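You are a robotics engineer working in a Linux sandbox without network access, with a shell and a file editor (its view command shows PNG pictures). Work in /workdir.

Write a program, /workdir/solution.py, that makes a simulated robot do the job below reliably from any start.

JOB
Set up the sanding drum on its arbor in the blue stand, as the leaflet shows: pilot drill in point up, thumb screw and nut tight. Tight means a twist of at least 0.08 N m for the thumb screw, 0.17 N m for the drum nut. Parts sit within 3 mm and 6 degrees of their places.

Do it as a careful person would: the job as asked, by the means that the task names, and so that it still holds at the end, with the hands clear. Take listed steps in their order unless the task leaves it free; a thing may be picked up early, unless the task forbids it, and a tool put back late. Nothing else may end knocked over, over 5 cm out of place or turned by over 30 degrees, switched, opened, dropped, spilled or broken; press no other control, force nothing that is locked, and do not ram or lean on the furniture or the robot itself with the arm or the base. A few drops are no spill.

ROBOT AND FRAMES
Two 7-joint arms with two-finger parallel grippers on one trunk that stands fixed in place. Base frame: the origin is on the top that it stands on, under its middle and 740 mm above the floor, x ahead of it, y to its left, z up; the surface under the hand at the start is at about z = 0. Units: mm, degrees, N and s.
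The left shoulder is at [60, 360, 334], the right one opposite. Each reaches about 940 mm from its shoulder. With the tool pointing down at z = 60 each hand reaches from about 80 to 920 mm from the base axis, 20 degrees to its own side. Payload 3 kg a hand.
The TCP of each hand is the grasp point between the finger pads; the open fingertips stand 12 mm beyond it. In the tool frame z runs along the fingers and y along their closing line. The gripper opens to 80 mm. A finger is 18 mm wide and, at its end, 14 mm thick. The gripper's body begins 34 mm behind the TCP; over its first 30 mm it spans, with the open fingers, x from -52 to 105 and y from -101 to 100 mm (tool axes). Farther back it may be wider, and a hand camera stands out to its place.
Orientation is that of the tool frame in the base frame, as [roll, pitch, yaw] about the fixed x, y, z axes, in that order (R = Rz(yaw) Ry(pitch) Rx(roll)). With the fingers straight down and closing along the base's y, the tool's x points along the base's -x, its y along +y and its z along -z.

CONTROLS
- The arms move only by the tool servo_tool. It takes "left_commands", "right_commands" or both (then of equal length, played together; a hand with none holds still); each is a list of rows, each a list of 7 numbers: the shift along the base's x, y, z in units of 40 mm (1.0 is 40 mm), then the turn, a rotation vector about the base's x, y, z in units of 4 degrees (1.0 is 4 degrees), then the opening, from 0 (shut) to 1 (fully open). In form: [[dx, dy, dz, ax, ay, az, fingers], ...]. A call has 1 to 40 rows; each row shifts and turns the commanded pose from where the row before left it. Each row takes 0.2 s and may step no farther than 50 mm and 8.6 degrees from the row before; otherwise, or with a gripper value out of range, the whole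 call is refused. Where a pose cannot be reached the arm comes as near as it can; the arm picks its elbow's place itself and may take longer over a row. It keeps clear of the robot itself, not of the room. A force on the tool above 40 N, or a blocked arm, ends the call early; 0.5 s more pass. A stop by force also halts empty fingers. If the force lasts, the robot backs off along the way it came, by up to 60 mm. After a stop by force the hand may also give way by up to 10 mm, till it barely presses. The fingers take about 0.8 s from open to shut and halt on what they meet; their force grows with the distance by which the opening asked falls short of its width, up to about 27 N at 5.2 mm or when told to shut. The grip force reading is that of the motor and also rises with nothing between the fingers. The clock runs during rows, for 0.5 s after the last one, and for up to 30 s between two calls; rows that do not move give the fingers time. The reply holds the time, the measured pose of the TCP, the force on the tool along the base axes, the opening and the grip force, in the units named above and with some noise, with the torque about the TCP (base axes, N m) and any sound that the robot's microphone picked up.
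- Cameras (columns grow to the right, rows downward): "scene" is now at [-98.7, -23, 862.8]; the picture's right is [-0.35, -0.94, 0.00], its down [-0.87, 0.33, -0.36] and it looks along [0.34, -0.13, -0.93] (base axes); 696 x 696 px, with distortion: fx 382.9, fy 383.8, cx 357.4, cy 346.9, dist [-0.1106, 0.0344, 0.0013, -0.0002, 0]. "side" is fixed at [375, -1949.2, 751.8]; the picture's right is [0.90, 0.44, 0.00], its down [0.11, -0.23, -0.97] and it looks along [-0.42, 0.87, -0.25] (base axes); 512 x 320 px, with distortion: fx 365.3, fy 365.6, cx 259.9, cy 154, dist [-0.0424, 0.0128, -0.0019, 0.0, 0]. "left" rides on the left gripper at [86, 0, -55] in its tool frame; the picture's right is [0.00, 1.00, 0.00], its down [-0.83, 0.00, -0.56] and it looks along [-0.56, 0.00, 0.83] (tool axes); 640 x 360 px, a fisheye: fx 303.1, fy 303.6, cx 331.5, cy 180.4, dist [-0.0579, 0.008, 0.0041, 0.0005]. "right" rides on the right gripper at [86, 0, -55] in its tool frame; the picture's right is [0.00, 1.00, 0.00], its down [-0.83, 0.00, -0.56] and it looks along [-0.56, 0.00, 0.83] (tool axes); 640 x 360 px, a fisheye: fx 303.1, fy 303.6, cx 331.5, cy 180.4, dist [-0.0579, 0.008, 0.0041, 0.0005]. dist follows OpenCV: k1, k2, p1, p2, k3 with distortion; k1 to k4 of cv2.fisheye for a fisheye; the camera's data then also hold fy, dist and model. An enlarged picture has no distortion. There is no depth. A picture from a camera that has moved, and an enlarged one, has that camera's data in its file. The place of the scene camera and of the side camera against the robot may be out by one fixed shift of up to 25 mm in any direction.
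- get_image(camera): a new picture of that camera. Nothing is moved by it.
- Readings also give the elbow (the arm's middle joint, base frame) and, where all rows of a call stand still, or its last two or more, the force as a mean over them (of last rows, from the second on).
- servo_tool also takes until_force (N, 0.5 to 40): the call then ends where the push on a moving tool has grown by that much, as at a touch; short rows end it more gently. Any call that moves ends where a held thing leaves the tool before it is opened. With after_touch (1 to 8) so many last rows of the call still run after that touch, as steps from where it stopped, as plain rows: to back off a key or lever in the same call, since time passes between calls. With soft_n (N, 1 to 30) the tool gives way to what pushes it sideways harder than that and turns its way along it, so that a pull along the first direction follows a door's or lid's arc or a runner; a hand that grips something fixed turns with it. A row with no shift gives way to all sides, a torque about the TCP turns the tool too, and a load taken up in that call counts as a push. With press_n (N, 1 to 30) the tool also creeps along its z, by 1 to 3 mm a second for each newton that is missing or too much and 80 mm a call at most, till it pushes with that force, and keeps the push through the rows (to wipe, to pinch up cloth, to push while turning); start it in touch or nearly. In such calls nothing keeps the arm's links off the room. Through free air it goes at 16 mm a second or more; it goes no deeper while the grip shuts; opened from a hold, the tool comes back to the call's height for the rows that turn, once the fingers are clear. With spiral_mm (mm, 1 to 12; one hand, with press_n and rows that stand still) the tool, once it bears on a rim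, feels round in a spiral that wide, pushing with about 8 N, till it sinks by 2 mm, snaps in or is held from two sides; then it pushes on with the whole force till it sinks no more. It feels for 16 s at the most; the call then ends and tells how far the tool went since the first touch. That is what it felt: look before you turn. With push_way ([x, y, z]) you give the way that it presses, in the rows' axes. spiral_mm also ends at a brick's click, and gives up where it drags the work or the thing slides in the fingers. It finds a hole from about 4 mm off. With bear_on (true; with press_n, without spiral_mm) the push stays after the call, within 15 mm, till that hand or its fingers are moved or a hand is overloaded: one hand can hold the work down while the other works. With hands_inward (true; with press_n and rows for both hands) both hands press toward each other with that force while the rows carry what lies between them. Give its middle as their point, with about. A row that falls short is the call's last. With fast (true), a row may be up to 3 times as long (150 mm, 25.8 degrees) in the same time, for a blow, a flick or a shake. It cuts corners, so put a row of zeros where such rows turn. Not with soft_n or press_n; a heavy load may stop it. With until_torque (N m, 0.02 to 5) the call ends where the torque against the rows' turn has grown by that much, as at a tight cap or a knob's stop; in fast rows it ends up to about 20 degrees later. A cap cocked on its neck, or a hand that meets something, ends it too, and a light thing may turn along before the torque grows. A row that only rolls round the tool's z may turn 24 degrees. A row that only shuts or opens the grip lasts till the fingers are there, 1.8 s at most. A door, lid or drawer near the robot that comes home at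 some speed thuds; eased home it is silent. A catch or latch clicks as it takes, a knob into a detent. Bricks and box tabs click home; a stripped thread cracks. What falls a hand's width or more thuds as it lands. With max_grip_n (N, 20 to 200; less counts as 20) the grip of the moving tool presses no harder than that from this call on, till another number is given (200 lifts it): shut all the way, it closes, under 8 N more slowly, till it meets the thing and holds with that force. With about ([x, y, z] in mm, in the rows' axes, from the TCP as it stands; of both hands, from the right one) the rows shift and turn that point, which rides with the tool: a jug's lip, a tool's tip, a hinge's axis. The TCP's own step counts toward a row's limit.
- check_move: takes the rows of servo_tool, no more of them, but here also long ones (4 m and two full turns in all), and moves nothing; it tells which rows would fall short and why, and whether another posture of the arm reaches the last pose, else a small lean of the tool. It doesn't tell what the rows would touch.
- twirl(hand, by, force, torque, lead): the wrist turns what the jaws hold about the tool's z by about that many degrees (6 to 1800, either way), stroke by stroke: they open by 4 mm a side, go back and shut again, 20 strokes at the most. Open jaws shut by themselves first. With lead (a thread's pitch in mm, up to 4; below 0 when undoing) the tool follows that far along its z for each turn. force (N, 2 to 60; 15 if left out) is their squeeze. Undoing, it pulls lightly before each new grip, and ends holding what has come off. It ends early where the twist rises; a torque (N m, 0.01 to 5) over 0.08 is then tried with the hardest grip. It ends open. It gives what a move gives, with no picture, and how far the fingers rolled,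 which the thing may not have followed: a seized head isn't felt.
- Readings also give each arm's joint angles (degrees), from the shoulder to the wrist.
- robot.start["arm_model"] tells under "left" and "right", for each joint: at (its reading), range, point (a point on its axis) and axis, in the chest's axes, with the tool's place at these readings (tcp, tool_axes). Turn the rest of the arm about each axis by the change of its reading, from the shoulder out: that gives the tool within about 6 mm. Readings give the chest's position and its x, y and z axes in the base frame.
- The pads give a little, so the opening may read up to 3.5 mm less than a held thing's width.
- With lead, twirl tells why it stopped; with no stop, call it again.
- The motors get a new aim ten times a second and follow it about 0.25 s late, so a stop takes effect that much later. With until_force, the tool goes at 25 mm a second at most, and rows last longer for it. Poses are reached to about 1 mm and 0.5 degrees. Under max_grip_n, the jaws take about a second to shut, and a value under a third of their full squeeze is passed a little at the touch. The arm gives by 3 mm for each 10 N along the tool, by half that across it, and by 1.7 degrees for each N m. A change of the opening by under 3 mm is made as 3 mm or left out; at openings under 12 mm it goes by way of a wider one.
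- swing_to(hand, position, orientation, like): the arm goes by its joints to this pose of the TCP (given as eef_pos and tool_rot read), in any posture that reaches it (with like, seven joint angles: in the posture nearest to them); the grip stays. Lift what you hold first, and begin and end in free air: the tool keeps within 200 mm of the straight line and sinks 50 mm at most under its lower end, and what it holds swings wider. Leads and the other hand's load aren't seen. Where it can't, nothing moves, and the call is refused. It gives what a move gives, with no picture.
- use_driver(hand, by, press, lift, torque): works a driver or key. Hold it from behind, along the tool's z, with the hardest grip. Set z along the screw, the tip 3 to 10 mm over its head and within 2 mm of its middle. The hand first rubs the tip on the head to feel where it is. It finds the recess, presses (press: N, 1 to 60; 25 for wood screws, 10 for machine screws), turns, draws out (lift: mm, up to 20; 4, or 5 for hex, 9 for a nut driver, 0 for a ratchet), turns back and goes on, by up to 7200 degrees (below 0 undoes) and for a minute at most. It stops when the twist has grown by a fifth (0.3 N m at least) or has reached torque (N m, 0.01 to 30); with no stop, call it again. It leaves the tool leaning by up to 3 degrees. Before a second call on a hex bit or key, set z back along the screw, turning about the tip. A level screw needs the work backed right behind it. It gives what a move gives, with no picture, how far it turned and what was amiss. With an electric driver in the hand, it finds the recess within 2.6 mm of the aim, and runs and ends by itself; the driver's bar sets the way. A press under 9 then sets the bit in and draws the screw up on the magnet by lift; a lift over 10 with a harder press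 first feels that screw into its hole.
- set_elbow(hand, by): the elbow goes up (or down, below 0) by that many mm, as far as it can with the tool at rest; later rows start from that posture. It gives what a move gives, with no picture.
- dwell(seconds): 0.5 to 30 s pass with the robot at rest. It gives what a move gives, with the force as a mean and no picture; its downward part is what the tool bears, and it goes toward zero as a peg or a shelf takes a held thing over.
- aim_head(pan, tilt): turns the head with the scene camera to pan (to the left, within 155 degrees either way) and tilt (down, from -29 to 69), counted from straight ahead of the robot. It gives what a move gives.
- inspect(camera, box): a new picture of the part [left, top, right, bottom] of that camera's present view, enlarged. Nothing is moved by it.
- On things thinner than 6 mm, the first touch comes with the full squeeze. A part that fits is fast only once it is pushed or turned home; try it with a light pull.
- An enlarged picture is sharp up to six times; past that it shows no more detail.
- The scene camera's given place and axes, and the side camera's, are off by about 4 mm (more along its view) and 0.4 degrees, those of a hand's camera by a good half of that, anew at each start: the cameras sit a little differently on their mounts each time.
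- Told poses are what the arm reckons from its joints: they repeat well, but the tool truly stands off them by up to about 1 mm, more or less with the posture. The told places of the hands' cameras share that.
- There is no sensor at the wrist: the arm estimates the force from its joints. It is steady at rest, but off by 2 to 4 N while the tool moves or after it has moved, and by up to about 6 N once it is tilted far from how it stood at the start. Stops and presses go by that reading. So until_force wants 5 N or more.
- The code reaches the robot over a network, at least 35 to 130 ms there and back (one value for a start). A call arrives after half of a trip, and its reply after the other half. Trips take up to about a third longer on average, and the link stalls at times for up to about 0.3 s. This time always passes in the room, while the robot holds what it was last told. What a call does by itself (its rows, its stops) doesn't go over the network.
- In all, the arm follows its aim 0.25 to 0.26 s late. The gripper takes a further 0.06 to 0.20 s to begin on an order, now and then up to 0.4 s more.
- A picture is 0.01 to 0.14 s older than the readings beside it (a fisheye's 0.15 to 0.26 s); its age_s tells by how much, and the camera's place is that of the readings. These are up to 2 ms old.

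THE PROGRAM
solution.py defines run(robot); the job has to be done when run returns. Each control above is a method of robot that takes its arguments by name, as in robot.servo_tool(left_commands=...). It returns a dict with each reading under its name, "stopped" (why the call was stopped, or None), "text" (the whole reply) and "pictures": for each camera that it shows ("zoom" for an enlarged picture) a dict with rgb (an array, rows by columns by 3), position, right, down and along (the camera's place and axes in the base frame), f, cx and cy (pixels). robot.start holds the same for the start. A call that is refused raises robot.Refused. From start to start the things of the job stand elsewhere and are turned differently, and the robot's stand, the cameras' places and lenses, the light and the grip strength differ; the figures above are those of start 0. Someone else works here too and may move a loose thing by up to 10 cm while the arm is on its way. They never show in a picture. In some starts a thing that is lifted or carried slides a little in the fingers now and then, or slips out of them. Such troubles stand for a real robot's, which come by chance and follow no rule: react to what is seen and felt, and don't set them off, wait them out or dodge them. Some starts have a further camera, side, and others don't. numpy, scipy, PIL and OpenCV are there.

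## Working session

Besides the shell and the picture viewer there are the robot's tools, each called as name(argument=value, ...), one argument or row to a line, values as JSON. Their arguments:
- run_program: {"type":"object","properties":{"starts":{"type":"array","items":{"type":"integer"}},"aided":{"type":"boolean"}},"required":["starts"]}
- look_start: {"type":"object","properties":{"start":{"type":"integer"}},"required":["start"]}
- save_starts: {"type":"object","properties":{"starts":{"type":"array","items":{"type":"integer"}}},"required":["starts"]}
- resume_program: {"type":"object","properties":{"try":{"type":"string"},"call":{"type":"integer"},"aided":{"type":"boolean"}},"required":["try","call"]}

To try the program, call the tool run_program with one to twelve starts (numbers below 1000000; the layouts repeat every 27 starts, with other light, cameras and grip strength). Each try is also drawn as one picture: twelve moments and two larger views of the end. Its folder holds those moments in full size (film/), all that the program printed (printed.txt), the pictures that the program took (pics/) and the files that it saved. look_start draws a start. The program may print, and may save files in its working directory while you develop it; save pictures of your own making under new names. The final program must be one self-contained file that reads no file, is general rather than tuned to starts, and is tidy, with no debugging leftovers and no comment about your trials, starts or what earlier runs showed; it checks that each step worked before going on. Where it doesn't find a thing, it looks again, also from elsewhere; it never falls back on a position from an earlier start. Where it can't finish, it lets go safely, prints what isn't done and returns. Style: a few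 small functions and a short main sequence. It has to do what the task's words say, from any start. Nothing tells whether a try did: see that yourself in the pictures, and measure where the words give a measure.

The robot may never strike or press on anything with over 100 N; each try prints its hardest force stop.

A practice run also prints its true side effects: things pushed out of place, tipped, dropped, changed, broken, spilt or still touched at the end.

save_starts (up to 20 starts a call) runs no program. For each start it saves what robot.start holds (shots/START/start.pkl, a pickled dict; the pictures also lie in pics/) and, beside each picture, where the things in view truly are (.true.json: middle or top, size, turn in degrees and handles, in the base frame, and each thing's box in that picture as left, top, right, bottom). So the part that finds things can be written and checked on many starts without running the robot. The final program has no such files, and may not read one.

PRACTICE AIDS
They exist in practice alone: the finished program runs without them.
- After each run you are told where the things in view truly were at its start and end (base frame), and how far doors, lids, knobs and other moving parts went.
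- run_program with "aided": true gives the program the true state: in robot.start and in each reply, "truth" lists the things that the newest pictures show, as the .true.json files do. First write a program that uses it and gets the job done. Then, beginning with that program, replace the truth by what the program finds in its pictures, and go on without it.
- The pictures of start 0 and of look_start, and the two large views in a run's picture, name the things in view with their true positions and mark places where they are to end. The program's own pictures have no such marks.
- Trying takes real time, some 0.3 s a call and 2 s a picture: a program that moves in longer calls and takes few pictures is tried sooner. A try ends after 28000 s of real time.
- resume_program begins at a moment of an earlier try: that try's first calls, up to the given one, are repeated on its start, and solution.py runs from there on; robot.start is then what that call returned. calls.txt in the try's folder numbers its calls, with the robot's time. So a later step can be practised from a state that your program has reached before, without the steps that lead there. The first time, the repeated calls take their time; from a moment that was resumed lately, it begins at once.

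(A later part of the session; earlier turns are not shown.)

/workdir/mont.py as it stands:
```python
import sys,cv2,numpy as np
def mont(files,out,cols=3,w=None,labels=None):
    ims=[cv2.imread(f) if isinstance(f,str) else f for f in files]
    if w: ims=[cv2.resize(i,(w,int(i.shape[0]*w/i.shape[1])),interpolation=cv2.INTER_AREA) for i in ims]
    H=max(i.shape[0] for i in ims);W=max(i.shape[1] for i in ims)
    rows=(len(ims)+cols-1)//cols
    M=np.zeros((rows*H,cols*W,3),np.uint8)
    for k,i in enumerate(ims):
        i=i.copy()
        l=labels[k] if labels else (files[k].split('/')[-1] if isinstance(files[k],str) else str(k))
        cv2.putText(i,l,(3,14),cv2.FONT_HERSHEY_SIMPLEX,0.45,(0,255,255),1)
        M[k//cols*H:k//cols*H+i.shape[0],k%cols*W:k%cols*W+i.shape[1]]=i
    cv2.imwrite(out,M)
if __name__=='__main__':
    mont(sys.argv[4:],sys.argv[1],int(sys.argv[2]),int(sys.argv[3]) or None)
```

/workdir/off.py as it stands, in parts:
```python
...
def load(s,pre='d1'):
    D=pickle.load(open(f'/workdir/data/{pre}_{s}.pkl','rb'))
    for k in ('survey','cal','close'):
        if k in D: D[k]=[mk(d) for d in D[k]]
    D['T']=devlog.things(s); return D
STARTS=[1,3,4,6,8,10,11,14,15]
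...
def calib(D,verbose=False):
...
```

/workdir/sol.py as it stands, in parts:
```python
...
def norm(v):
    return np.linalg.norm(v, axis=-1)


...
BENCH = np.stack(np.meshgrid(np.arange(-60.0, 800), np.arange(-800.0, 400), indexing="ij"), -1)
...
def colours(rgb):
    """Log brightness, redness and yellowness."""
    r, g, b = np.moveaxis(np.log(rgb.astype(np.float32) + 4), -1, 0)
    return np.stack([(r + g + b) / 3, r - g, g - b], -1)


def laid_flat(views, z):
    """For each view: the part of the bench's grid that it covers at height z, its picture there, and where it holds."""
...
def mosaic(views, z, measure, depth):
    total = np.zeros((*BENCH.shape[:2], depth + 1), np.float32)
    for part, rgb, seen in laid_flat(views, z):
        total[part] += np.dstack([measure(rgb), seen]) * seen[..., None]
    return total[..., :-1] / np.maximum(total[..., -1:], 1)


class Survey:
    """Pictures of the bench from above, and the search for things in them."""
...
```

```bash
cd /workdir && cat src/c_survey.py && cat off.py && cat solution.py && cat devlog.py
```

```text
# ---------------------------------------------------------------- finding things on the bench

BENCH = np.stack(np.meshgrid(np.arange(-60.0, 800), np.arange(-800.0, 400), indexing="ij"), -1)

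# For each shape: the circles (radius, height) that show from above, a circle on its face, and that face's least and
# greatest brightness, redness and yellowness against the bench.
STEEL, DARK = ([-0.6, -0.2, -0.25], [1, -0.02, -0.02]), ([-1.2, -0.2, -0.28], [-0.05, -0.02, -0.04])
BRASS = [-0.5, -0.15, 0.1], [1, 0.25, 0.9]
LOOKS = {STAND: ([(16.8, 85), (6, 85)], (12, 85), ([-0.6, -0.6, -0.6], [0.5, -0.17, -0.2])),
         ARBOR: ([(16.5, 58), (7.8, 109), (3.8, 109)], (13, 58), DARK),
         SCREW: ([(8.8, 24)], (5, 24), BRASS),
         WIDE_WASHER: ([(23.2, 3), (8.6, 3)], (16, 3), STEEL),
         RING: ([(18.8, 10), (18.8, 3), (8.3, 10)], (14, 12), DARK),
         SLEEVE: ([(21.5, 36), (19.3, 36)], (20.4, 36), ([-1, 0.05, -0.15], [0.2, 0.7, 0.12])),
         BRASS_WASHER: ([(16.8, 3), (8.6, 3)], (12.7, 3), BRASS),
         NUT: ([(12.4, 10), (8.2, 10)], (10, 11), STEEL)}


def colours(rgb):
    """Log brightness, redness and yellowness."""
    r, g, b = np.moveaxis(np.log(rgb.astype(np.float32) + 4), -1, 0)
    return np.stack([(r + g + b) / 3, r - g, g - b], -1)


def laid_flat(views, z):
    """For each view: the part of the bench's grid that it covers at height z, its picture there, and where it holds."""
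    plane = np.dstack([BENCH, np.full(BENCH.shape[:2], z)])
    for view in views:
        cells = 20 * np.argwhere(view.shows(plane[::20, ::20]))
        if len(cells):
            part = tuple(slice(max(low - 20, 0), high + 20) for low, high in zip(cells.min(0), cells.max(0)))
            uv = view.pixels(plane[part]).astype(np.float32)
            yield part, cv2.remap(view.rgb, uv, None, cv2.INTER_LINEAR, borderMode=cv2.BORDER_REPLICATE), view.shows(plane[part])


def mosaic(views, z, measure, depth):
    total = np.zeros((*BENCH.shape[:2], depth + 1), np.float32)
    for part, rgb, seen in laid_flat(views, z):
        total[part] += np.dstack([measure(rgb), seen]) * seen[..., None]
    return total[..., :-1] / np.maximum(total[..., -1:], 1)


class Survey:
    """Pictures of the bench from above, and the search for things in them."""

    def __init__(self, views, wood=None):
        self.views, self.layers = views, {}
        self.wood = np.median(mosaic(views, 0, colours, 3)[180:460, 400:900], (0, 1)) if wood is None else wood

    def circles(self, radius, z):
        """How well a level circle at this height fits round each cell."""
        if z not in self.layers:
            self.layers[z] = mosaic(self.views, z, lambda rgb: edge_field(rgb, 1), 2)
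        v, u = np.mgrid[-30:31, -30:31]
        band, angle = np.exp(-0.5 * ((np.hypot(u, v) - radius) / 0.8) ** 2), 2 * np.arctan2(v, u)
        return sum(cv2.filter2D(self.layers[z][..., k], -1, band * wave(angle) / band.sum()) for k, wave in enumerate((np.cos, np.sin)))

    def candidates(self, shape, floors, count):
        circles = LOOKS[shape][0]
        scores = np.array([np.mean([self.circles(r, floor + z) for r, z in circles], 0) for floor in floors])
        best = scores.max(0)
        cells = np.argwhere((best == maximum_filter(best, 17)) & (best > 0.08))
        cells = cells[np.argsort(-best[tuple(cells.T)])[:count]]
        return [Thing(shape, at_height(BENCH[i, j], floors[scores[:, i, j].argmax()]), match=best[i, j]) for i, j in cells]

    def off_colour(self, thing, views=None):
        """How far the thing's face is from its shape's colour, in the view where it is nearest."""
        _, face, (low, high) = LOOKS[thing.shape]
        points, misses = thing.p + thing.shape.rim(*face)[:, :3] @ thing.R.T, [9]
        for view in views or self.views:
            if view.shows(points).all():
                u, v = view.pixels(points).round().astype(int).T
                colour = colours(view.rgb[v, u]) - self.wood
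                misses.append(np.percentile(norm((colour - np.clip(colour, low, high)) * [0.3, 1, 1]), 60))
        return min(misses)
"dev only: load recorded views"
import sys; sys.path.insert(0,'/workdir'); sys.path.insert(0,'/workdir/src')
import pickle,cv2,numpy as np,importlib,time
from mont import mont
import devlog
np.set_printoptions(precision=2,suppress=True,linewidth=200)
def build():
    import glob
    src='\n\n'.join(open(f).read().rstrip('\n')+'\n' for f in sorted(glob.glob('/workdir/src/[a-z]_*.py')))
    open('/workdir/sol.py','w').write(src)
if __name__=='__main__' or sys.argv[0].endswith('.py') and 'robot_link' not in sys.argv[0]: build()
from sol import *
def mk(d):
    a=d['told_axes']
    v=View(dict(f=d['f'],cx=d['middle'][0],cy=d['middle'][1],position=d['told_origin'],right=a[:,0],down=a[:,1],along=a[:,2],rgb=cv2.imdecode(d['rgb'],1)),d['tool'])
    for k in ('name','P','p','tag'):
        if k in d: setattr(v,k,d[k])
    return v
def load(s,pre='d1'):
    D=pickle.load(open(f'/workdir/data/{pre}_{s}.pkl','rb'))
    for k in ('survey','cal','close'):
        if k in D: D[k]=[mk(d) for d in D[k]]
    D['T']=devlog.things(s); return D
STARTS=[1,3,4,6,8,10,11,14,15]
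def bgr(v): return np.ascontiguousarray(v.rgb[...,::-1])
def draw(v,things,size=None,zoom=1,gamma=0.8):
    im=(255*(bgr(v)/255.)**gamma).astype(np.uint8)
    if zoom!=1: im=cv2.resize(im,None,fx=zoom,fy=zoom,interpolation=cv2.INTER_CUBIC)
    for t in things:
        P,_=t.shape.outline((v.origin-t.p)@t.R)
        for u in (v.pixels(t.p+P@t.R.T)+.5)*zoom-.5: cv2.circle(im,(int(round(u[0]*16)),int(round(u[1]*16))),16,(0,255,0),-1,cv2.LINE_AA,4)
    if size:
        t=things[0]; u=v.pixels(t.at(t.shape.height*.7))*zoom; im=cv2.getRectSubPix(im,(size,size),(float(u[0]),float(u[1])))
    return im
def tr(D,name): return [np.array(t['centre'],float) for t in D['T'] if t['name']==name]
def calib(D,verbose=False):
    S=tr(D,'pilot drill')[0]*[1,1,0]+[50,-195,0]
    for v in D['cal']: v.correct(np.zeros(6))
    ts=[fit(Thing(STAND,S,turn(Z,-90)),[v],[3,3,3,0,0,2]) for v in D['cal']]
    m,p=camera_mount(D['cal'],ts); res=[]
    for v,t in zip(D['cal'],ts):
        q=(t.at(85)-v.origin)@v.axes; v.correct(m); e=v.origin+v.axes@q-p-85*Z; s=unit(p+85*Z-v.origin)
        res.append((e@s,norm(e-(e@s)*s),t.match))
    for k in ('survey','close'):
        for v in D.get(k,[]): v.correct(m)
    D['mount']=m; D['stand']=p; res=np.array(res)
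    if verbose: print(D['s'],m,(p-S)[:2],'range',res[:,0],'lat',res[:,1].max().round(2),'m',res[:,2].min().round(2))
import sys,time; sys.path.insert(0,'/workdir'); sys.path.insert(0,'/workdir/src')
from a_base import *
import devlog,pickle
def run(robot):
    t0=time.time()
    s,T=devlog.truth_for(robot)
    h=Hand(robot); D={'s':s,'survey':[],'cal':[],'close':[]}; log=[]
    def keep(k,v,**kw): D[k].append(dict(v.__dict__,rgb=cv2.imencode('.png',v.rgb)[1],p=h.p,**kw))
    def goto(p,R,tag,direct=False):
        def up(p):
            d=(p-SHOULDER)*[1,1,0]; return at_height(SHOULDER+unit(d)*np.clip(norm(d),300,680),270)
        if not direct:
            if h.p[2]<260: h.move(up(h.p),rest=0)
            try: h.swing(up(p),R)
            except robot.Refused as e: log.append(f'{tag} refused {e}'[:90]); return
        st=h.move(p,R)
        if st or norm(h.p-p)>2.5 or norm(rotvec(R@h.R.T))>2: log.append(f'{tag} {st} {(h.p-p).round()} {h.q} {np.round(posture(p,R))}')
        D.setdefault('q',[]).append((p,R,h.q))
    h.swing(np.array([130,800,400.]),down(80),'left',[-80,-10,0,125,0,65,0])
    for y in (-660,-500,-340,-180,-20,140):
        if y==-660: h.move(at_height(h.p,max(h.p[2],350)),rest=0)
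        st=h.move(np.array([330,y-41,330.]),down(-90,34))
        for box in ([137,48,346,257],[317,48,526,257]): keep('survey',h.enlarge(box))
    d=[t for t in T if t['name']=='pilot drill'][0]['centre']
    S=np.array([d[0]+50,d[1]-195,82.]); az=bearing(S-SHOULDER)
    for i,(roll,dist) in enumerate(((-100,70),(-100,150),(0,150),(0,70),(100,70),(100,150))):
        R=down(az,20)@turn(Z,roll); goto(S-dist*R[:,2],R,'cal',i>0); keep('cal',h.look(S,26))
    T=[t for t in T if t['name'] in ('sanding arbor','pilot drill','wide washer','rubber ring','sanding sleeve','brass washer','thumb screw','drum nut')]
    for t in sorted(T,key=lambda t:bearing(np.array(t['centre'])-SHOULDER)):
        P=np.array(t['centre'],float); az=bearing(P-SHOULDER); tall=t['size'][2]>100
        A=P+[0,0,20*tall]
        for lean in range(0,70,10):
            if posture(A-135*down(az,lean)[:,2],down(az,lean))[0]>245: break
        if norm(P[:2])<140: az-=25
        for i,roll in enumerate((-35,35)):
            R=down(az,lean)@turn(Z,roll); p=A-135*R[:,2]; p[2]=max(p[2],135)
            goto(p,R,t['name']+str(lean),i>0); keep('close',h.look(P,60 if tall else 40),name=t['name'],P=P)
    pickle.dump(D,open(f'/workdir/data/d1_{s}.pkl','wb'))
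    print(log,'real',round(t0%10000),round(time.time()-t0))
"dev only: record views and truth"
import pickle,json,glob,numpy as np
def truth_for(robot):
    for s in range(27):
        try: d=pickle.load(open(f'/workdir/shots/{s}/start.pkl','rb'))
        except Exception: continue
        if np.abs(np.array(d['right_eef_pos'])-robot.start['right_eef_pos']).max()<3 and np.abs(np.array(d['left_eef_pos'])-robot.start['left_eef_pos']).max()<3:
            return s,things(s)
def things(s):
    T={}
    for f in glob.glob(f'/workdir/shots/{s}/pics/*.true.json'):
        for t in json.load(open(f))['things']: T[(t['name'],tuple(t['centre']))]=t
    return list(T.values())
```

```bash
cd /workdir; cat show.py; python3 show.py | head -60; cat mont.py last.sh; ls runs shots v data
```

```text
import json,pickle,sys
for s in range(17):
    d=pickle.load(open(f'shots/{s}/start.pkl','rb'))
    T={}
    import glob
    for f in glob.glob(f'shots/{s}/pics/*.true.json'):
        for t in json.load(open(f))['things']:
            T[(t['name'],tuple(t['centre']))]=t
    print('==',s,list(d['pictures']),d['left_eef_pos'],d['left_tool_rot'],d['right_eef_pos'],d['right_tool_rot'],d.get('head pan, tilt'),d['chest position'],d['pictures']['scene']['position'],d['pictures']['scene']['f'],d['pictures']['scene']['rgb'].shape,d['pictures']['left']['f'],d['pictures']['left']['rgb'].shape)
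    print('; '.join(f"{t['name']} {[int(c) for c in t['centre']]} y{int(t['yaw'])} t{t['tilt']}" for k,t in sorted(T.items())))
== 0 ['scene', 'right', 'left', 'side'] [626.8, 5.9, 298.9] [-179.9, 0.1, 180.0] [489.7, -484.8, 363.4] [180.0, 0.0, 179.8] [-20.5, 68.8] [0.1, -0.2, 333.8] [-98.7 -23.  862.8] 382.9 (696, 696, 3) 303.1 (360, 640, 3)
brass washer [159, 123, 2] y-140 t0; drum nut [411, -397, 6] y86 t0; leaflet [595, -138, 133] y-94 t0; pilot drill [305, 60, 59] y90 t0; rubber ring [267, -367, 6] y-67 t0; rubber ring [296, -218, 6] y103 t0; rubber ring [440, -320, 6] y-71 t0; sanding arbor [303, -89, 55] y-177 t0; sanding sleeve [197, -221, 18] y-137 t0; spur plate [442, 290, 14] y-90 t0; thumb screw [305, 10, 34] y90 t0; wide washer [394, 79, 2] y88 t0
== 1 ['scene', 'right', 'left', 'side'] [550.4, 185.6, 348.3] [-180.0, 0.0, 179.9] [525.2, -284.7, 369.1] [-180.0, 0.1, 179.9] None [0.0, 0.0, 334.1] [  188.2 -1130.5  1408.4] 401.1 (696, 696, 3) 303.1 (360, 640, 3)
brass washer [322, 44, 2] y156 t0; drum nut [396, -111, 6] y156 t0; inner plate [305, 340, 14] y-90 t0; leaflet [586, -78, 133] y-91 t0; pilot drill [255, 110, 59] y90 t0; rubber ring [181, -17, 6] y174 t0; rubber ring [186, -200, 6] y-121 t0; rubber ring [435, -35, 6] y171 t0; sanding arbor [444, 91, 55] y80 t0; sanding sleeve [423, -224, 18] y160 t0; spur plate [392, 340, 14] y-90 t0; thumb screw [255, 60, 34] y90 t0; wide washer [380, 202, 9] y95 t20
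== 2 ['scene', 'right', 'left', 'side'] [555.4, 70.9, 321.5] [180.0, 0.0, -180.0] [446.2, -265.3, 321.5] [-180.0, 0.0, -179.9] None [-0.0, -0.1, 334.1] [  -10.5 -1756.2  1447.9] 439.9 (696, 696, 3) 303.1 (360, 640, 3)
brass washer [449, -197, 2] y118 t0; drum nut [433, -291, 6] y-2 t0; inner plate [355, 290, 14] y-90 t0; leaflet [616, -42, 133] y-89 t0; pilot drill [305, 60, 59] y90 t0; rubber ring [156, -154, 6] y82 t0; rubber ring [292, -241, 6] y-49 t0; rubber ring [440, -94, 6] y6 t0; sanding arbor [275, -83, 55] y160 t0; sanding sleeve [255, -146, 18] y-97 t0; spur plate [442, 290, 14] y-90 t0; thumb screw [305, 10, 34] y90 t0; wide washer [396, 136, 2] y81 t0
== 3 ['scene', 'right', 'left', 'side'] [527.7, -42.4, 351.3] [-179.9, 0.0, -180.0] [437.2, -464.0, 361.1] [-180.0, 0.1, -179.9] None [0.1, -0.1, 334.1] [ -207.7 -1654.9  1387.6] 342.7 (696, 696, 3) 303.1 (360, 640, 3)
brass washer [398, -41, 2] y73 t0; drum nut [295, -546, 6] y2 t0; inner plate [280, 90, 14] y-90 t0; inner plate [355, 90, 14] y-90 t0; leaflet [624, -456, 133] y-95 t0; lock collar [465, 217, 6] y90 t0; pilot drill [305, -140, 59] y90 t0; rubber ring [95, -528, 6] y-144 t0; rubber ring [214, -298, 6] y-104 t0; rubber ring [422, -465, 6] y-88 t0; sanding arbor [303, -436, 55] y99 t0; sanding sleeve [455, -605, 18] y-102 t0; spur plate [442, 90, 14] y-90 t0; thumb screw [305, -190, 34] y90 t0; wide washer [545, -146, 2] y60 t0
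== 4 ['scene', 'right', 'left', 'side'] [645.5, 177.1, 350.0] [180.0, 0.0, 180.0] [572.0, -388.0, 361.0] [180.0, 0.1, 180.0] [-11.5, 60.5] [-0.1, -0.0, 334.1] [-82.6 -15.7 873.1] 310.5 (696, 696, 3) 303.1 (360, 640, 3)
brass washer [301, -41, 13] y-76 t11; drum nut [385, -79, 6] y100 t0; leaflet [531, -102, 133] y-89 t0; pilot drill [255, 110, 59] y90 t0; rubber ring [115, -177, 6] y72 t0; rubber ring [226, -194, 6] y-153 t0; rubber ring [370, -307, 6] y147 t0; sanding arbor [158, 140, 55] y63 t0; sanding sleeve [376, -212, 18] y-102 t0; thumb screw [255, 60, 34] y90 t0; wide washer [324, 99, 2] y89 t0
== 5 ['scene', 'right', 'left', 'side'] [541.6, 143.5, 313.5] [180.0, 0.0, -180.0] [427.6, -361.4, 290.6] [-179.9, 0.0, 180.0] None [0.1, 0.2, 334.2] [ 551.2  -31.5 1527.8] 347.2 (696, 696, 3) 303.1 (360, 640, 3)
brass washer [398, -241, 2] y-85 t0; drum nut [344, -267, 6] y-74 t0; inner plate [280, 290, 14] y-90 t0; inner plate [355, 290, 14] y-90 t0; leaflet [639, -135, 133] y-90 t0; lock collar [465, 417, 6] y90 t0; pilot drill [305, 60, 59] y90 t0; rubber ring [333, -344, 6] y-149 t0; rubber ring [401, -378, 6] y25 t0; rubber ring [480, -93, 6] y-51 t0; sanding arbor [148, 57, 55] y-18 t0; sanding sleeve [490, -186, 18] y-8 t0; spur plate [442, 290, 14] y-90 t0; thumb screw [305, 10, 34] y90 t0; wide washer [432, 137, 14] y97 t0
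== 6 ['scene', 'right', 'left', 'side'] [553.6, -83.2, 322.9] [180.0, 0.0, 180.0] [335.7, -462.1, 294.8] [180.0, 0.0, 180.0] None [-0.1, -0.1, 334.0] [ -736.3 -2117.5  1404.2] 406.8 (696, 696, 3) 303.1 (360, 640, 3)
brass washer [462, -257, 2] y-25 t0; drum nut [426, -511, 6] y-46 t0; inner plate [280, 90, 14] y-90 t0; inner plate [355, 90, 14] y-90 t0; leaflet [626, -338, 133] y-92 t0; lock collar [465, 217, 6] y90 t0; pilot drill [305, -140, 59] y90 t0; rubber ring [80, -507, 6] y99 t0; rubber ring [249, -467, 6] y114 t0; rubber ring [385, -434, 6] y17 t0; sanding arbor [324, -356, 63] y166 t0; sanding sleeve [233, -287, 18] y82 t0; spur plate [442, 90, 14] y-90 t0; thumb screw [305, -190, 34] y90 t0; wide washer [368, -65, 2] y89 t0
== 7 ['scene', 'right', 'left', 'side'] [485.1, -21.1, 310.4] [-179.8, 0.1, -179.9] [415.7, -493.4, 308.0] [-180.0, 0.0, -180.0] None [-0.0, 0.1, 334.0] [  407.7 -1424.5   609.5] 380.0 (696, 696, 3) 303.1 (360, 640, 3)
brass washer [137, 65, 2] y157 t0; drum nut [318, -361, 6] y174 t0; leaflet [540, -178, 133] y-90 t0; pilot drill [205, 10, 59] y90 t0; rubber ring [197, -346, 6] y131 t0; rubber ring [269, -359, 6] y-89 t0; rubber ring [287, -266, 6] y-37 t0; sanding arbor [331, -81, 55] y160 t0; sanding sleeve [389, -437, 18] y27 t0; spur plate [342, 240, 14] y-90 t0; thumb screw [205, -40, 34] y90 t0; wide washer [301, 96, 8] y82 t16
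== 8 ['scene', 'right', 'left', 'side'] [517.4, 213.9, 339.3] [-180.0, 0.0, -179.9] [610.4, -279.5, 366.5] [-180.0, 0.0, 180.0] None [0.0, -0.1, 334.1] [  -42.  -1792.7  1449.2] 408.1 (696, 696, 3) 303.1 (360, 640, 3)
brass washer [408, -261, 10] y-75 t31; drum nut [464, -88, 6] y15 t0; inner plate [280, 340, 14] y-90 t0; inner plate [355, 340, 14] y-90 t0; leaflet [640, -106, 133] y-92 t0; lock collar [465, 467, 6] y90 t0; pilot drill [305, 110, 59] y90 t0; rubber ring [183, -83, 6] y-107 t0; rubber ring [333, -197, 6] y-164 t0; rubber ring [419, -241, 6] y-155 t0; sanding arbor [624, 168, 55] y149 t0; sanding sleeve [404, -354, 18] y84 t0; spur plate [442, 340, 14] y-90 t0; thumb screw [305, 60, 34] y90 t0; wide washer [499, 157, 2] y71 t0
== 9 ['scene', 'right', 'left', 'side'] [542.0, 139.2, 308.1] [180.0, 0.0, 180.0] [506.2, -389.7, 380.8] [180.0, 0.0, -179.9] None [0.0, 0.0, 334.2] [ 445.9 1034.4 1020.3] 433.3 (696, 696, 3) 303.1 (360, 640, 3)
brass washer [367, 239, 2] y158 t0; drum nut [213, -103, 6] y-61 t0; inner plate [305, 340, 14] y-90 t0; leaflet [570, -139, 133] y-92 t0; pilot drill [255, 110, 59] y90 t0; rubber ring [224, -38, 6] y-124 t0; rubber ring [253, -170, 6] y77 t0; rubber ring [388, -292, 6] y-116 t0; sanding arbor [410, -42, 55] y-28 t0; sanding sleeve [254, -319, 18] y-95 t0; spur plate [392, 340, 14] y-90 t0; thumb screw [255, 60, 34] y90 t0; wide washer [478, 144, 2] y71 t0
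== 10 ['scene', 'right', 'left', 'side'] [583.7, 201.8, 325.7] [-180.0, 0.0, -180.0] [471.9, -283.9, 330.9] [-180.0, -0.1, 180.0] [-9.8, 64.7] [-0.2, 0.1, 333.8] [-88.7 -12.2 867.6] 365.6 (696, 696, 3) 303.1 (360, 640, 3)
brass washer [329, 0, 2] y115 t0; drum nut [157, -90, 6] y21 t0; leaflet [539, 575, 133] y-90 t0; leaflet [542, -16, 133] y-91 t0; pilot drill [205, 110, 59] y90 t0; rubber ring [67, -89, 6] y33 t0; rubber ring [347, -88, 6] y-13 t0; rubber ring [348, -206, 6] y-48 t0; sanding arbor [118, 80, 55] y-55 t0; sanding sleeve [63, -178, 18] y-176 t0; spur plate [342, 340, 14] y-90 t0; thumb screw [205, 60, 34] y90 t0; wide washer [354, 131, 12] y94 t27
== 11 ['scene', 'right', 'left', 'side'] [554.7, -74.5, 290.5] [-180.0, 0.0, 180.0] [440.6, -507.2, 329.6] [-180.0, 0.0, -179.9] None [-0.1, 0.0, 334.0] [  233.5 -1328.1  1469.5] 426.4 (696, 696, 3) 303.1 (360, 640, 3)
brass washer [408, -466, 14] y40 t0; drum nut [305, -489, 6] y-69 t0; inner plate [305, 40, 14] y-90 t0; leaflet [582, -421, 133] y-88 t0; leaflet [589, 275, 133] y-90 t0; lock collar [415, 167, 6] y90 t0; lock collar [415, 225, 6] y90 t0; pilot drill [255, -190, 59] y90 t0; rubber ring [227, -535, 6] y-143 t0; rubber ring [344, -551, 6] y159 t0; rubber ring [397, -460, 6] y-18 t0; sanding arbor [169, -107, 55] y148 t0; sanding sleeve [174, -627, 18] y73 t0; spur plate [392, 40, 14] y-90 t0; thumb screw [255, -240, 34] y90 t0; wide washer [334, -173, 2] y113 t0
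== 12 ['scene', 'right', 'left', 'side'] [611.7, 145.2, 309.6] [180.0, 0.0, 180.0] [497.2, -249.5, 303.7] [179.9, 0.0, 179.6] [-11.2, 66.0] [-0.2, -0.1, 334.0] [-91.2 -13.5 866. ] 329.4 (696, 696, 3) 303.1 (360, 640, 3)
brass washer [373, -276, 2] y92 t0; drum nut [442, -50, 6] y-51 t0; leaflet [589, -85, 133] y-90 t0; pilot drill [255, 110, 59] y90 t0; rubber ring [242, -298, 6] y78 t0; rubber ring [324, 16, 6] y-154 t0; rubber ring [423, -186, 6] y-43 t0; sanding arbor [166, -10, 55] y50 t0; sanding sleeve [198, -84, 18] y11 t0; spur plate [392, 340, 14] y-90 t0; thumb screw [255, 60, 34] y90 t0; wide washer [385, 121, 14] y83 t0
== 13 ['scene', 'right', 'left', 'side'] [484.8, -12.8, 328.7] [180.0, 0.0, -180.0] [399.1, -537.4, 358.0] [-180.0, 0.0, -179.9] None [0.0, -0.1, 334.1] [ -590.8 -2071.8  1522.5] 408.5 (696, 696, 3) 303.1 (360, 640, 3)
brass washer [459, -411, 2] y93 t0; drum nut [465, -355, 6] y76 t0; inner plate [280, 90, 14] y-90 t0; inner plate [355, 90, 14] y-90 t0; leaflet [607, -434, 133] y-87 t0; lock collar [465, 217, 6] y90 t0; lock collar [465, 275, 6] y90 t0; pilot drill [305, -140, 59] y90 t0; rubber ring [168, -626, 6] y126 t0; rubber ring [249, -266, 6] y-16 t0; rubber ring [405, -545, 6] y34 t0; sanding arbor [404, -356, 55] y-171 t0; sanding sleeve [313, -452, 18] y128 t0; spur plate [442, 90, 14] y-90 t0; thumb screw [305, -190, 34] y90 t0; wide washer [539, -104, 2] y55 t0
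== 14 ['scene', 'right', 'left', 'side'] [541.3, 143.5, 289.0] [-180.0, 0.0, -180.0] [518.0, -289.1, 283.8] [-180.0, 0.0, -180.0] None [-0.0, 0.1, 334.1] [  373.9 -1176.5  1170.3] 417.6 (696, 696, 3) 303.1 (360, 640, 3)
brass washer [340, -147, 6] y81 t16; drum nut [178, -220, 6] y134 t0; inner plate [305, 340, 14] y-90 t0; leaflet [549, -148, 133] y-80 t0; lock collar [415, 467, 6] y90 t0; pilot drill [255, 110, 59] y90 t0; rubber ring [172, -294, 6] y-23 t0; rubber ring [250, -232, 6] y26 t0; rubber ring [308, -303, 6] y-135 t0; sanding arbor [154, 114, 55] y-36 t0; sanding sleeve [153, -72, 18] y130 t0; spur plate [392, 340, 14] y-90 t0; thumb screw [255, 60, 34] y90 t0; wide washer [466, 123, 2] y87 t0
== 15 ['scene', 'right', 'left', 'side'] [628.3, 28.2, 309.5] [-180.0, 0.0, 180.0] [386.3, -411.3, 381.4] [-180.0, 0.0, -180.0] None [0.0, -0.1, 333.8] [ -554.8 -1470.2  1504.5] 344.1 (696, 696, 3) 303.1 (360, 640, 3)
brass washer [397, -277, 2] y-59 t0; drum nut [313, -57, 6] y110 t0; leaflet [643, -164, 133] y-88 t0; pilot drill [305, 60, 59] y90 t0; rubber ring [283, -331, 6] y-159 t0; rubber ring [427, -400, 6] y105 t0; rubber ring [503, 58, 6] y172 t0; sanding arbor [440, -114, 55] y4 t0; sanding sleeve [264, -252, 18] y-153 t0; spur plate [442, 290, 14] y-90 t0; thumb screw [305, 10, 34] y90 t0; wide washer [433, 110, 14] y86 t0
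== 16 ['scene', 'right', 'left', 'side'] [634.1, 236.6, 294.2] [180.0, 0.0, -180.0] [498.6, -216.4, 326.8] [179.9, 0.2, 179.8] None [0.1, 0.0, 333.9] [ -289.8 -1435.3  1409.2] 348.9 (696, 696, 3) 303.1 (360, 640, 3)
brass washer [501, 31, 2] y-144 t0; drum nut [247, -92, 6] y-143 t0; inner plate [355, 340, 14] y-90 t0; leaflet [639, -85, 133] y-90 t0; leaflet [639, 575, 133] y-90 t0; lock collar [465, 467, 6] y90 t0; lock collar [465, 525, 6] y90 t0; pilot drill [305, 110, 59] y90 t0; rubber ring [226, 21, 6] y54 t0; rubber ring [373, 44, 6] y-103 t0; rubber ring [412, -183, 6] y-82 t0; sanding arbor [268, 199, 55] y16 t0; sanding sleeve [464, -338, 18] y50 t0; spur plate [442, 340, 14] y-90 t0; thumb screw [305, 60, 34] y90 t0; wide washer [423, 194, 10] y112 t23
import sys,cv2,numpy as np
def mont(files,out,cols=3,w=None,labels=None):
    ims=[cv2.imread(f) if isinstance(f,str) else f for f in files]
    if w: ims=[cv2.resize(i,(w,int(i.shape[0]*w/i.shape[1])),interpolation=cv2.INTER_AREA) for i in ims]
    H=max(i.shape[0] for i in ims);W=max(i.shape[1] for i in ims)
    rows=(len(ims)+cols-1)//cols
    M=np.zeros((rows*H,cols*W,3),np.uint8)
    for k,i in enumerate(ims):
        i=i.copy()
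        l=labels[k] if labels else (files[k].split('/')[-1] if isinstance(files[k],str) else str(k))
        cv2.putText(i,l,(3,14),cv2.FONT_HERSHEY_SIMPLEX,0.45,(0,255,255),1)
        M[k//cols*H:k//cols*H+i.shape[0],k%cols*W:k%cols*W+i.shape[1]]=i
    cv2.imwrite(out,M)
if __name__=='__main__':
    mont(sys.argv[4:],sys.argv[1],int(sys.argv[2]),int(sys.argv[3]) or None)
R=$(ls -d runs/* | tail -1); cat $R/printed.txt | sed 's/ q \[.*//' | cut -c1-260; python3 mont.py v/a.png ${1:-5} ${2:-320} $R/pics/*zoom.png
data:
d1_1.pkl
d1_10.pkl
d1_11.pkl
d1_14.pkl
d1_15.pkl
d1_3.pkl
d1_4.pkl
d1_6.pkl
d1_8.pkl

runs:
002_start0
004_start0
005_start0
006_start0
007_start0
008_start0
009_start0
010_start0
011_start0
012_start0
013_start7
014_start0
014_start1
014_start2
014_start3
014_start4
014_start5
015_start11
016_start10
017_start10
018_start1
018_start11
018_start14
018_start15
018_start3
018_start4
018_start6
018_start8

shots:
0
1
10
11
12
13
14
15
16
2
3
4
5
6
7
8
9

v:
a.png
b.png
```

View /workdir/start0/pics/000_scene.png

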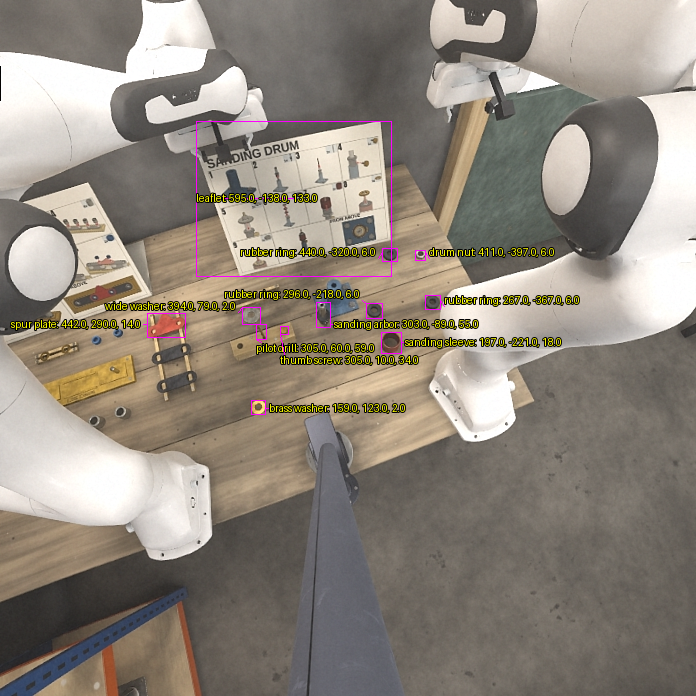

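```bash
cd /workdir && cat > t1.py <<'E'
from off import *
ims=[]
for s in (1,6,8,11):
    D=load(s); calib(D)
    m=mosaic(D['survey'],0,lambda r:r.astype(np.float32),3).astype(np.uint8)
    ims.append(np.ascontiguousarray(m[::-1,::-1,::-1]))
mont(ims,'v/a.png',2,800,labels=['1','6','8','11'])
E
python3 t1.py; ls pics | head; ls runs/010_start0 runs/010_start0/film | head -30
```

```text
runs/010_start0:
calls.txt
film
film.png
pics
printed.txt
solution.py

runs/010_start0/film:
00_109s.png
01_124s.png
02_140s.png
03_149s.png
04_167s.png
05_187s.png
06_209s.png
07_239s.png
08_277s.png
09_300s.png
10_343s.png
11_371s.png
```

View /workdir/v/a.png

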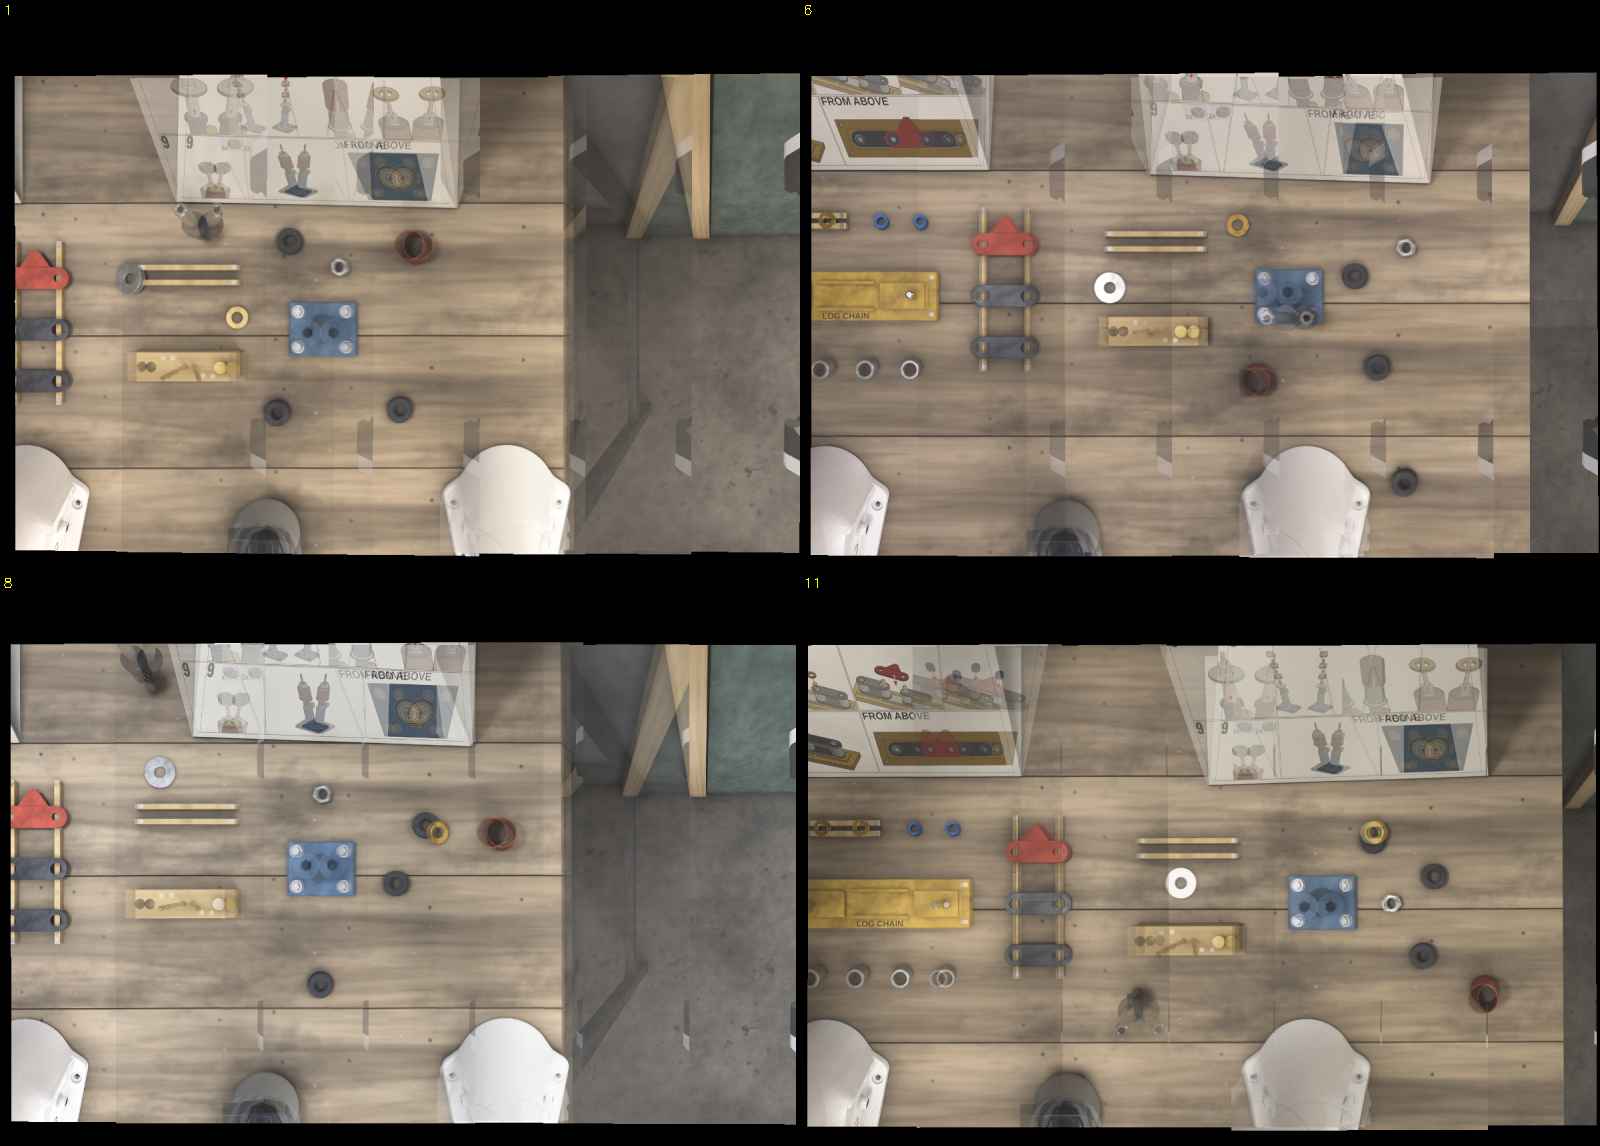

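```bash
cd /workdir && cat > t1.py <<'E'
from off import *
from scipy.ndimage import binary_opening,binary_closing,minimum_filter,label
ims=[]
for s in STARTS:
    D=load(s); calib(D); S=Survey(D['survey'])
    t=time.time()
    wood=np.zeros(BENCH.shape[:2],bool); bare=wood.copy()
    for part,rgb,seen in laid_flat(S.views,0):
        c=colours(cv2.blur(rgb,(3,3)))
        like=seen&(norm((c-S.wood)[...,1:])<0.075)
        wood[part]|=like
        bare[part]|=like&(c[...,0]-colours(cv2.medianBlur(rgb,41))[...,0]<0.13)
    op=lambda m,k:maximum_filter(minimum_filter(m,k),k)
    wood=op(~op(~wood,5),21); low=op(~bare,3)
    big=op(~wood,121)
    im=mosaic(S.views,0,lambda r:r.astype(np.float32),3)*0.6
    im[low]+=[100,0,0]; im[~wood]+=[0,0,80]; im[big]+=[0,80,0]
    print(s,S.wood,round(time.time()-t,1))
    ims.append(np.ascontiguousarray(im.clip(0,255).astype(np.uint8)[::-1,::-1,::-1]))
mont(ims,'v/a.png',3,600,labels=[str(s) for s in STARTS])
E
python3 t1.py
```

```text
1 [4.91 0.12 0.17] 0.7
3 [4.84 0.08 0.13] 0.8
4 [4.92 0.07 0.1 ] 0.7
6 [4.81 0.12 0.13] 0.7
8 [4.99 0.08 0.12] 0.7
10 [4.9  0.09 0.16] 0.7
11 [4.83 0.11 0.15] 0.7
14 [4.9  0.1  0.17] 0.7
15 [4.91 0.14 0.19] 0.7
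```

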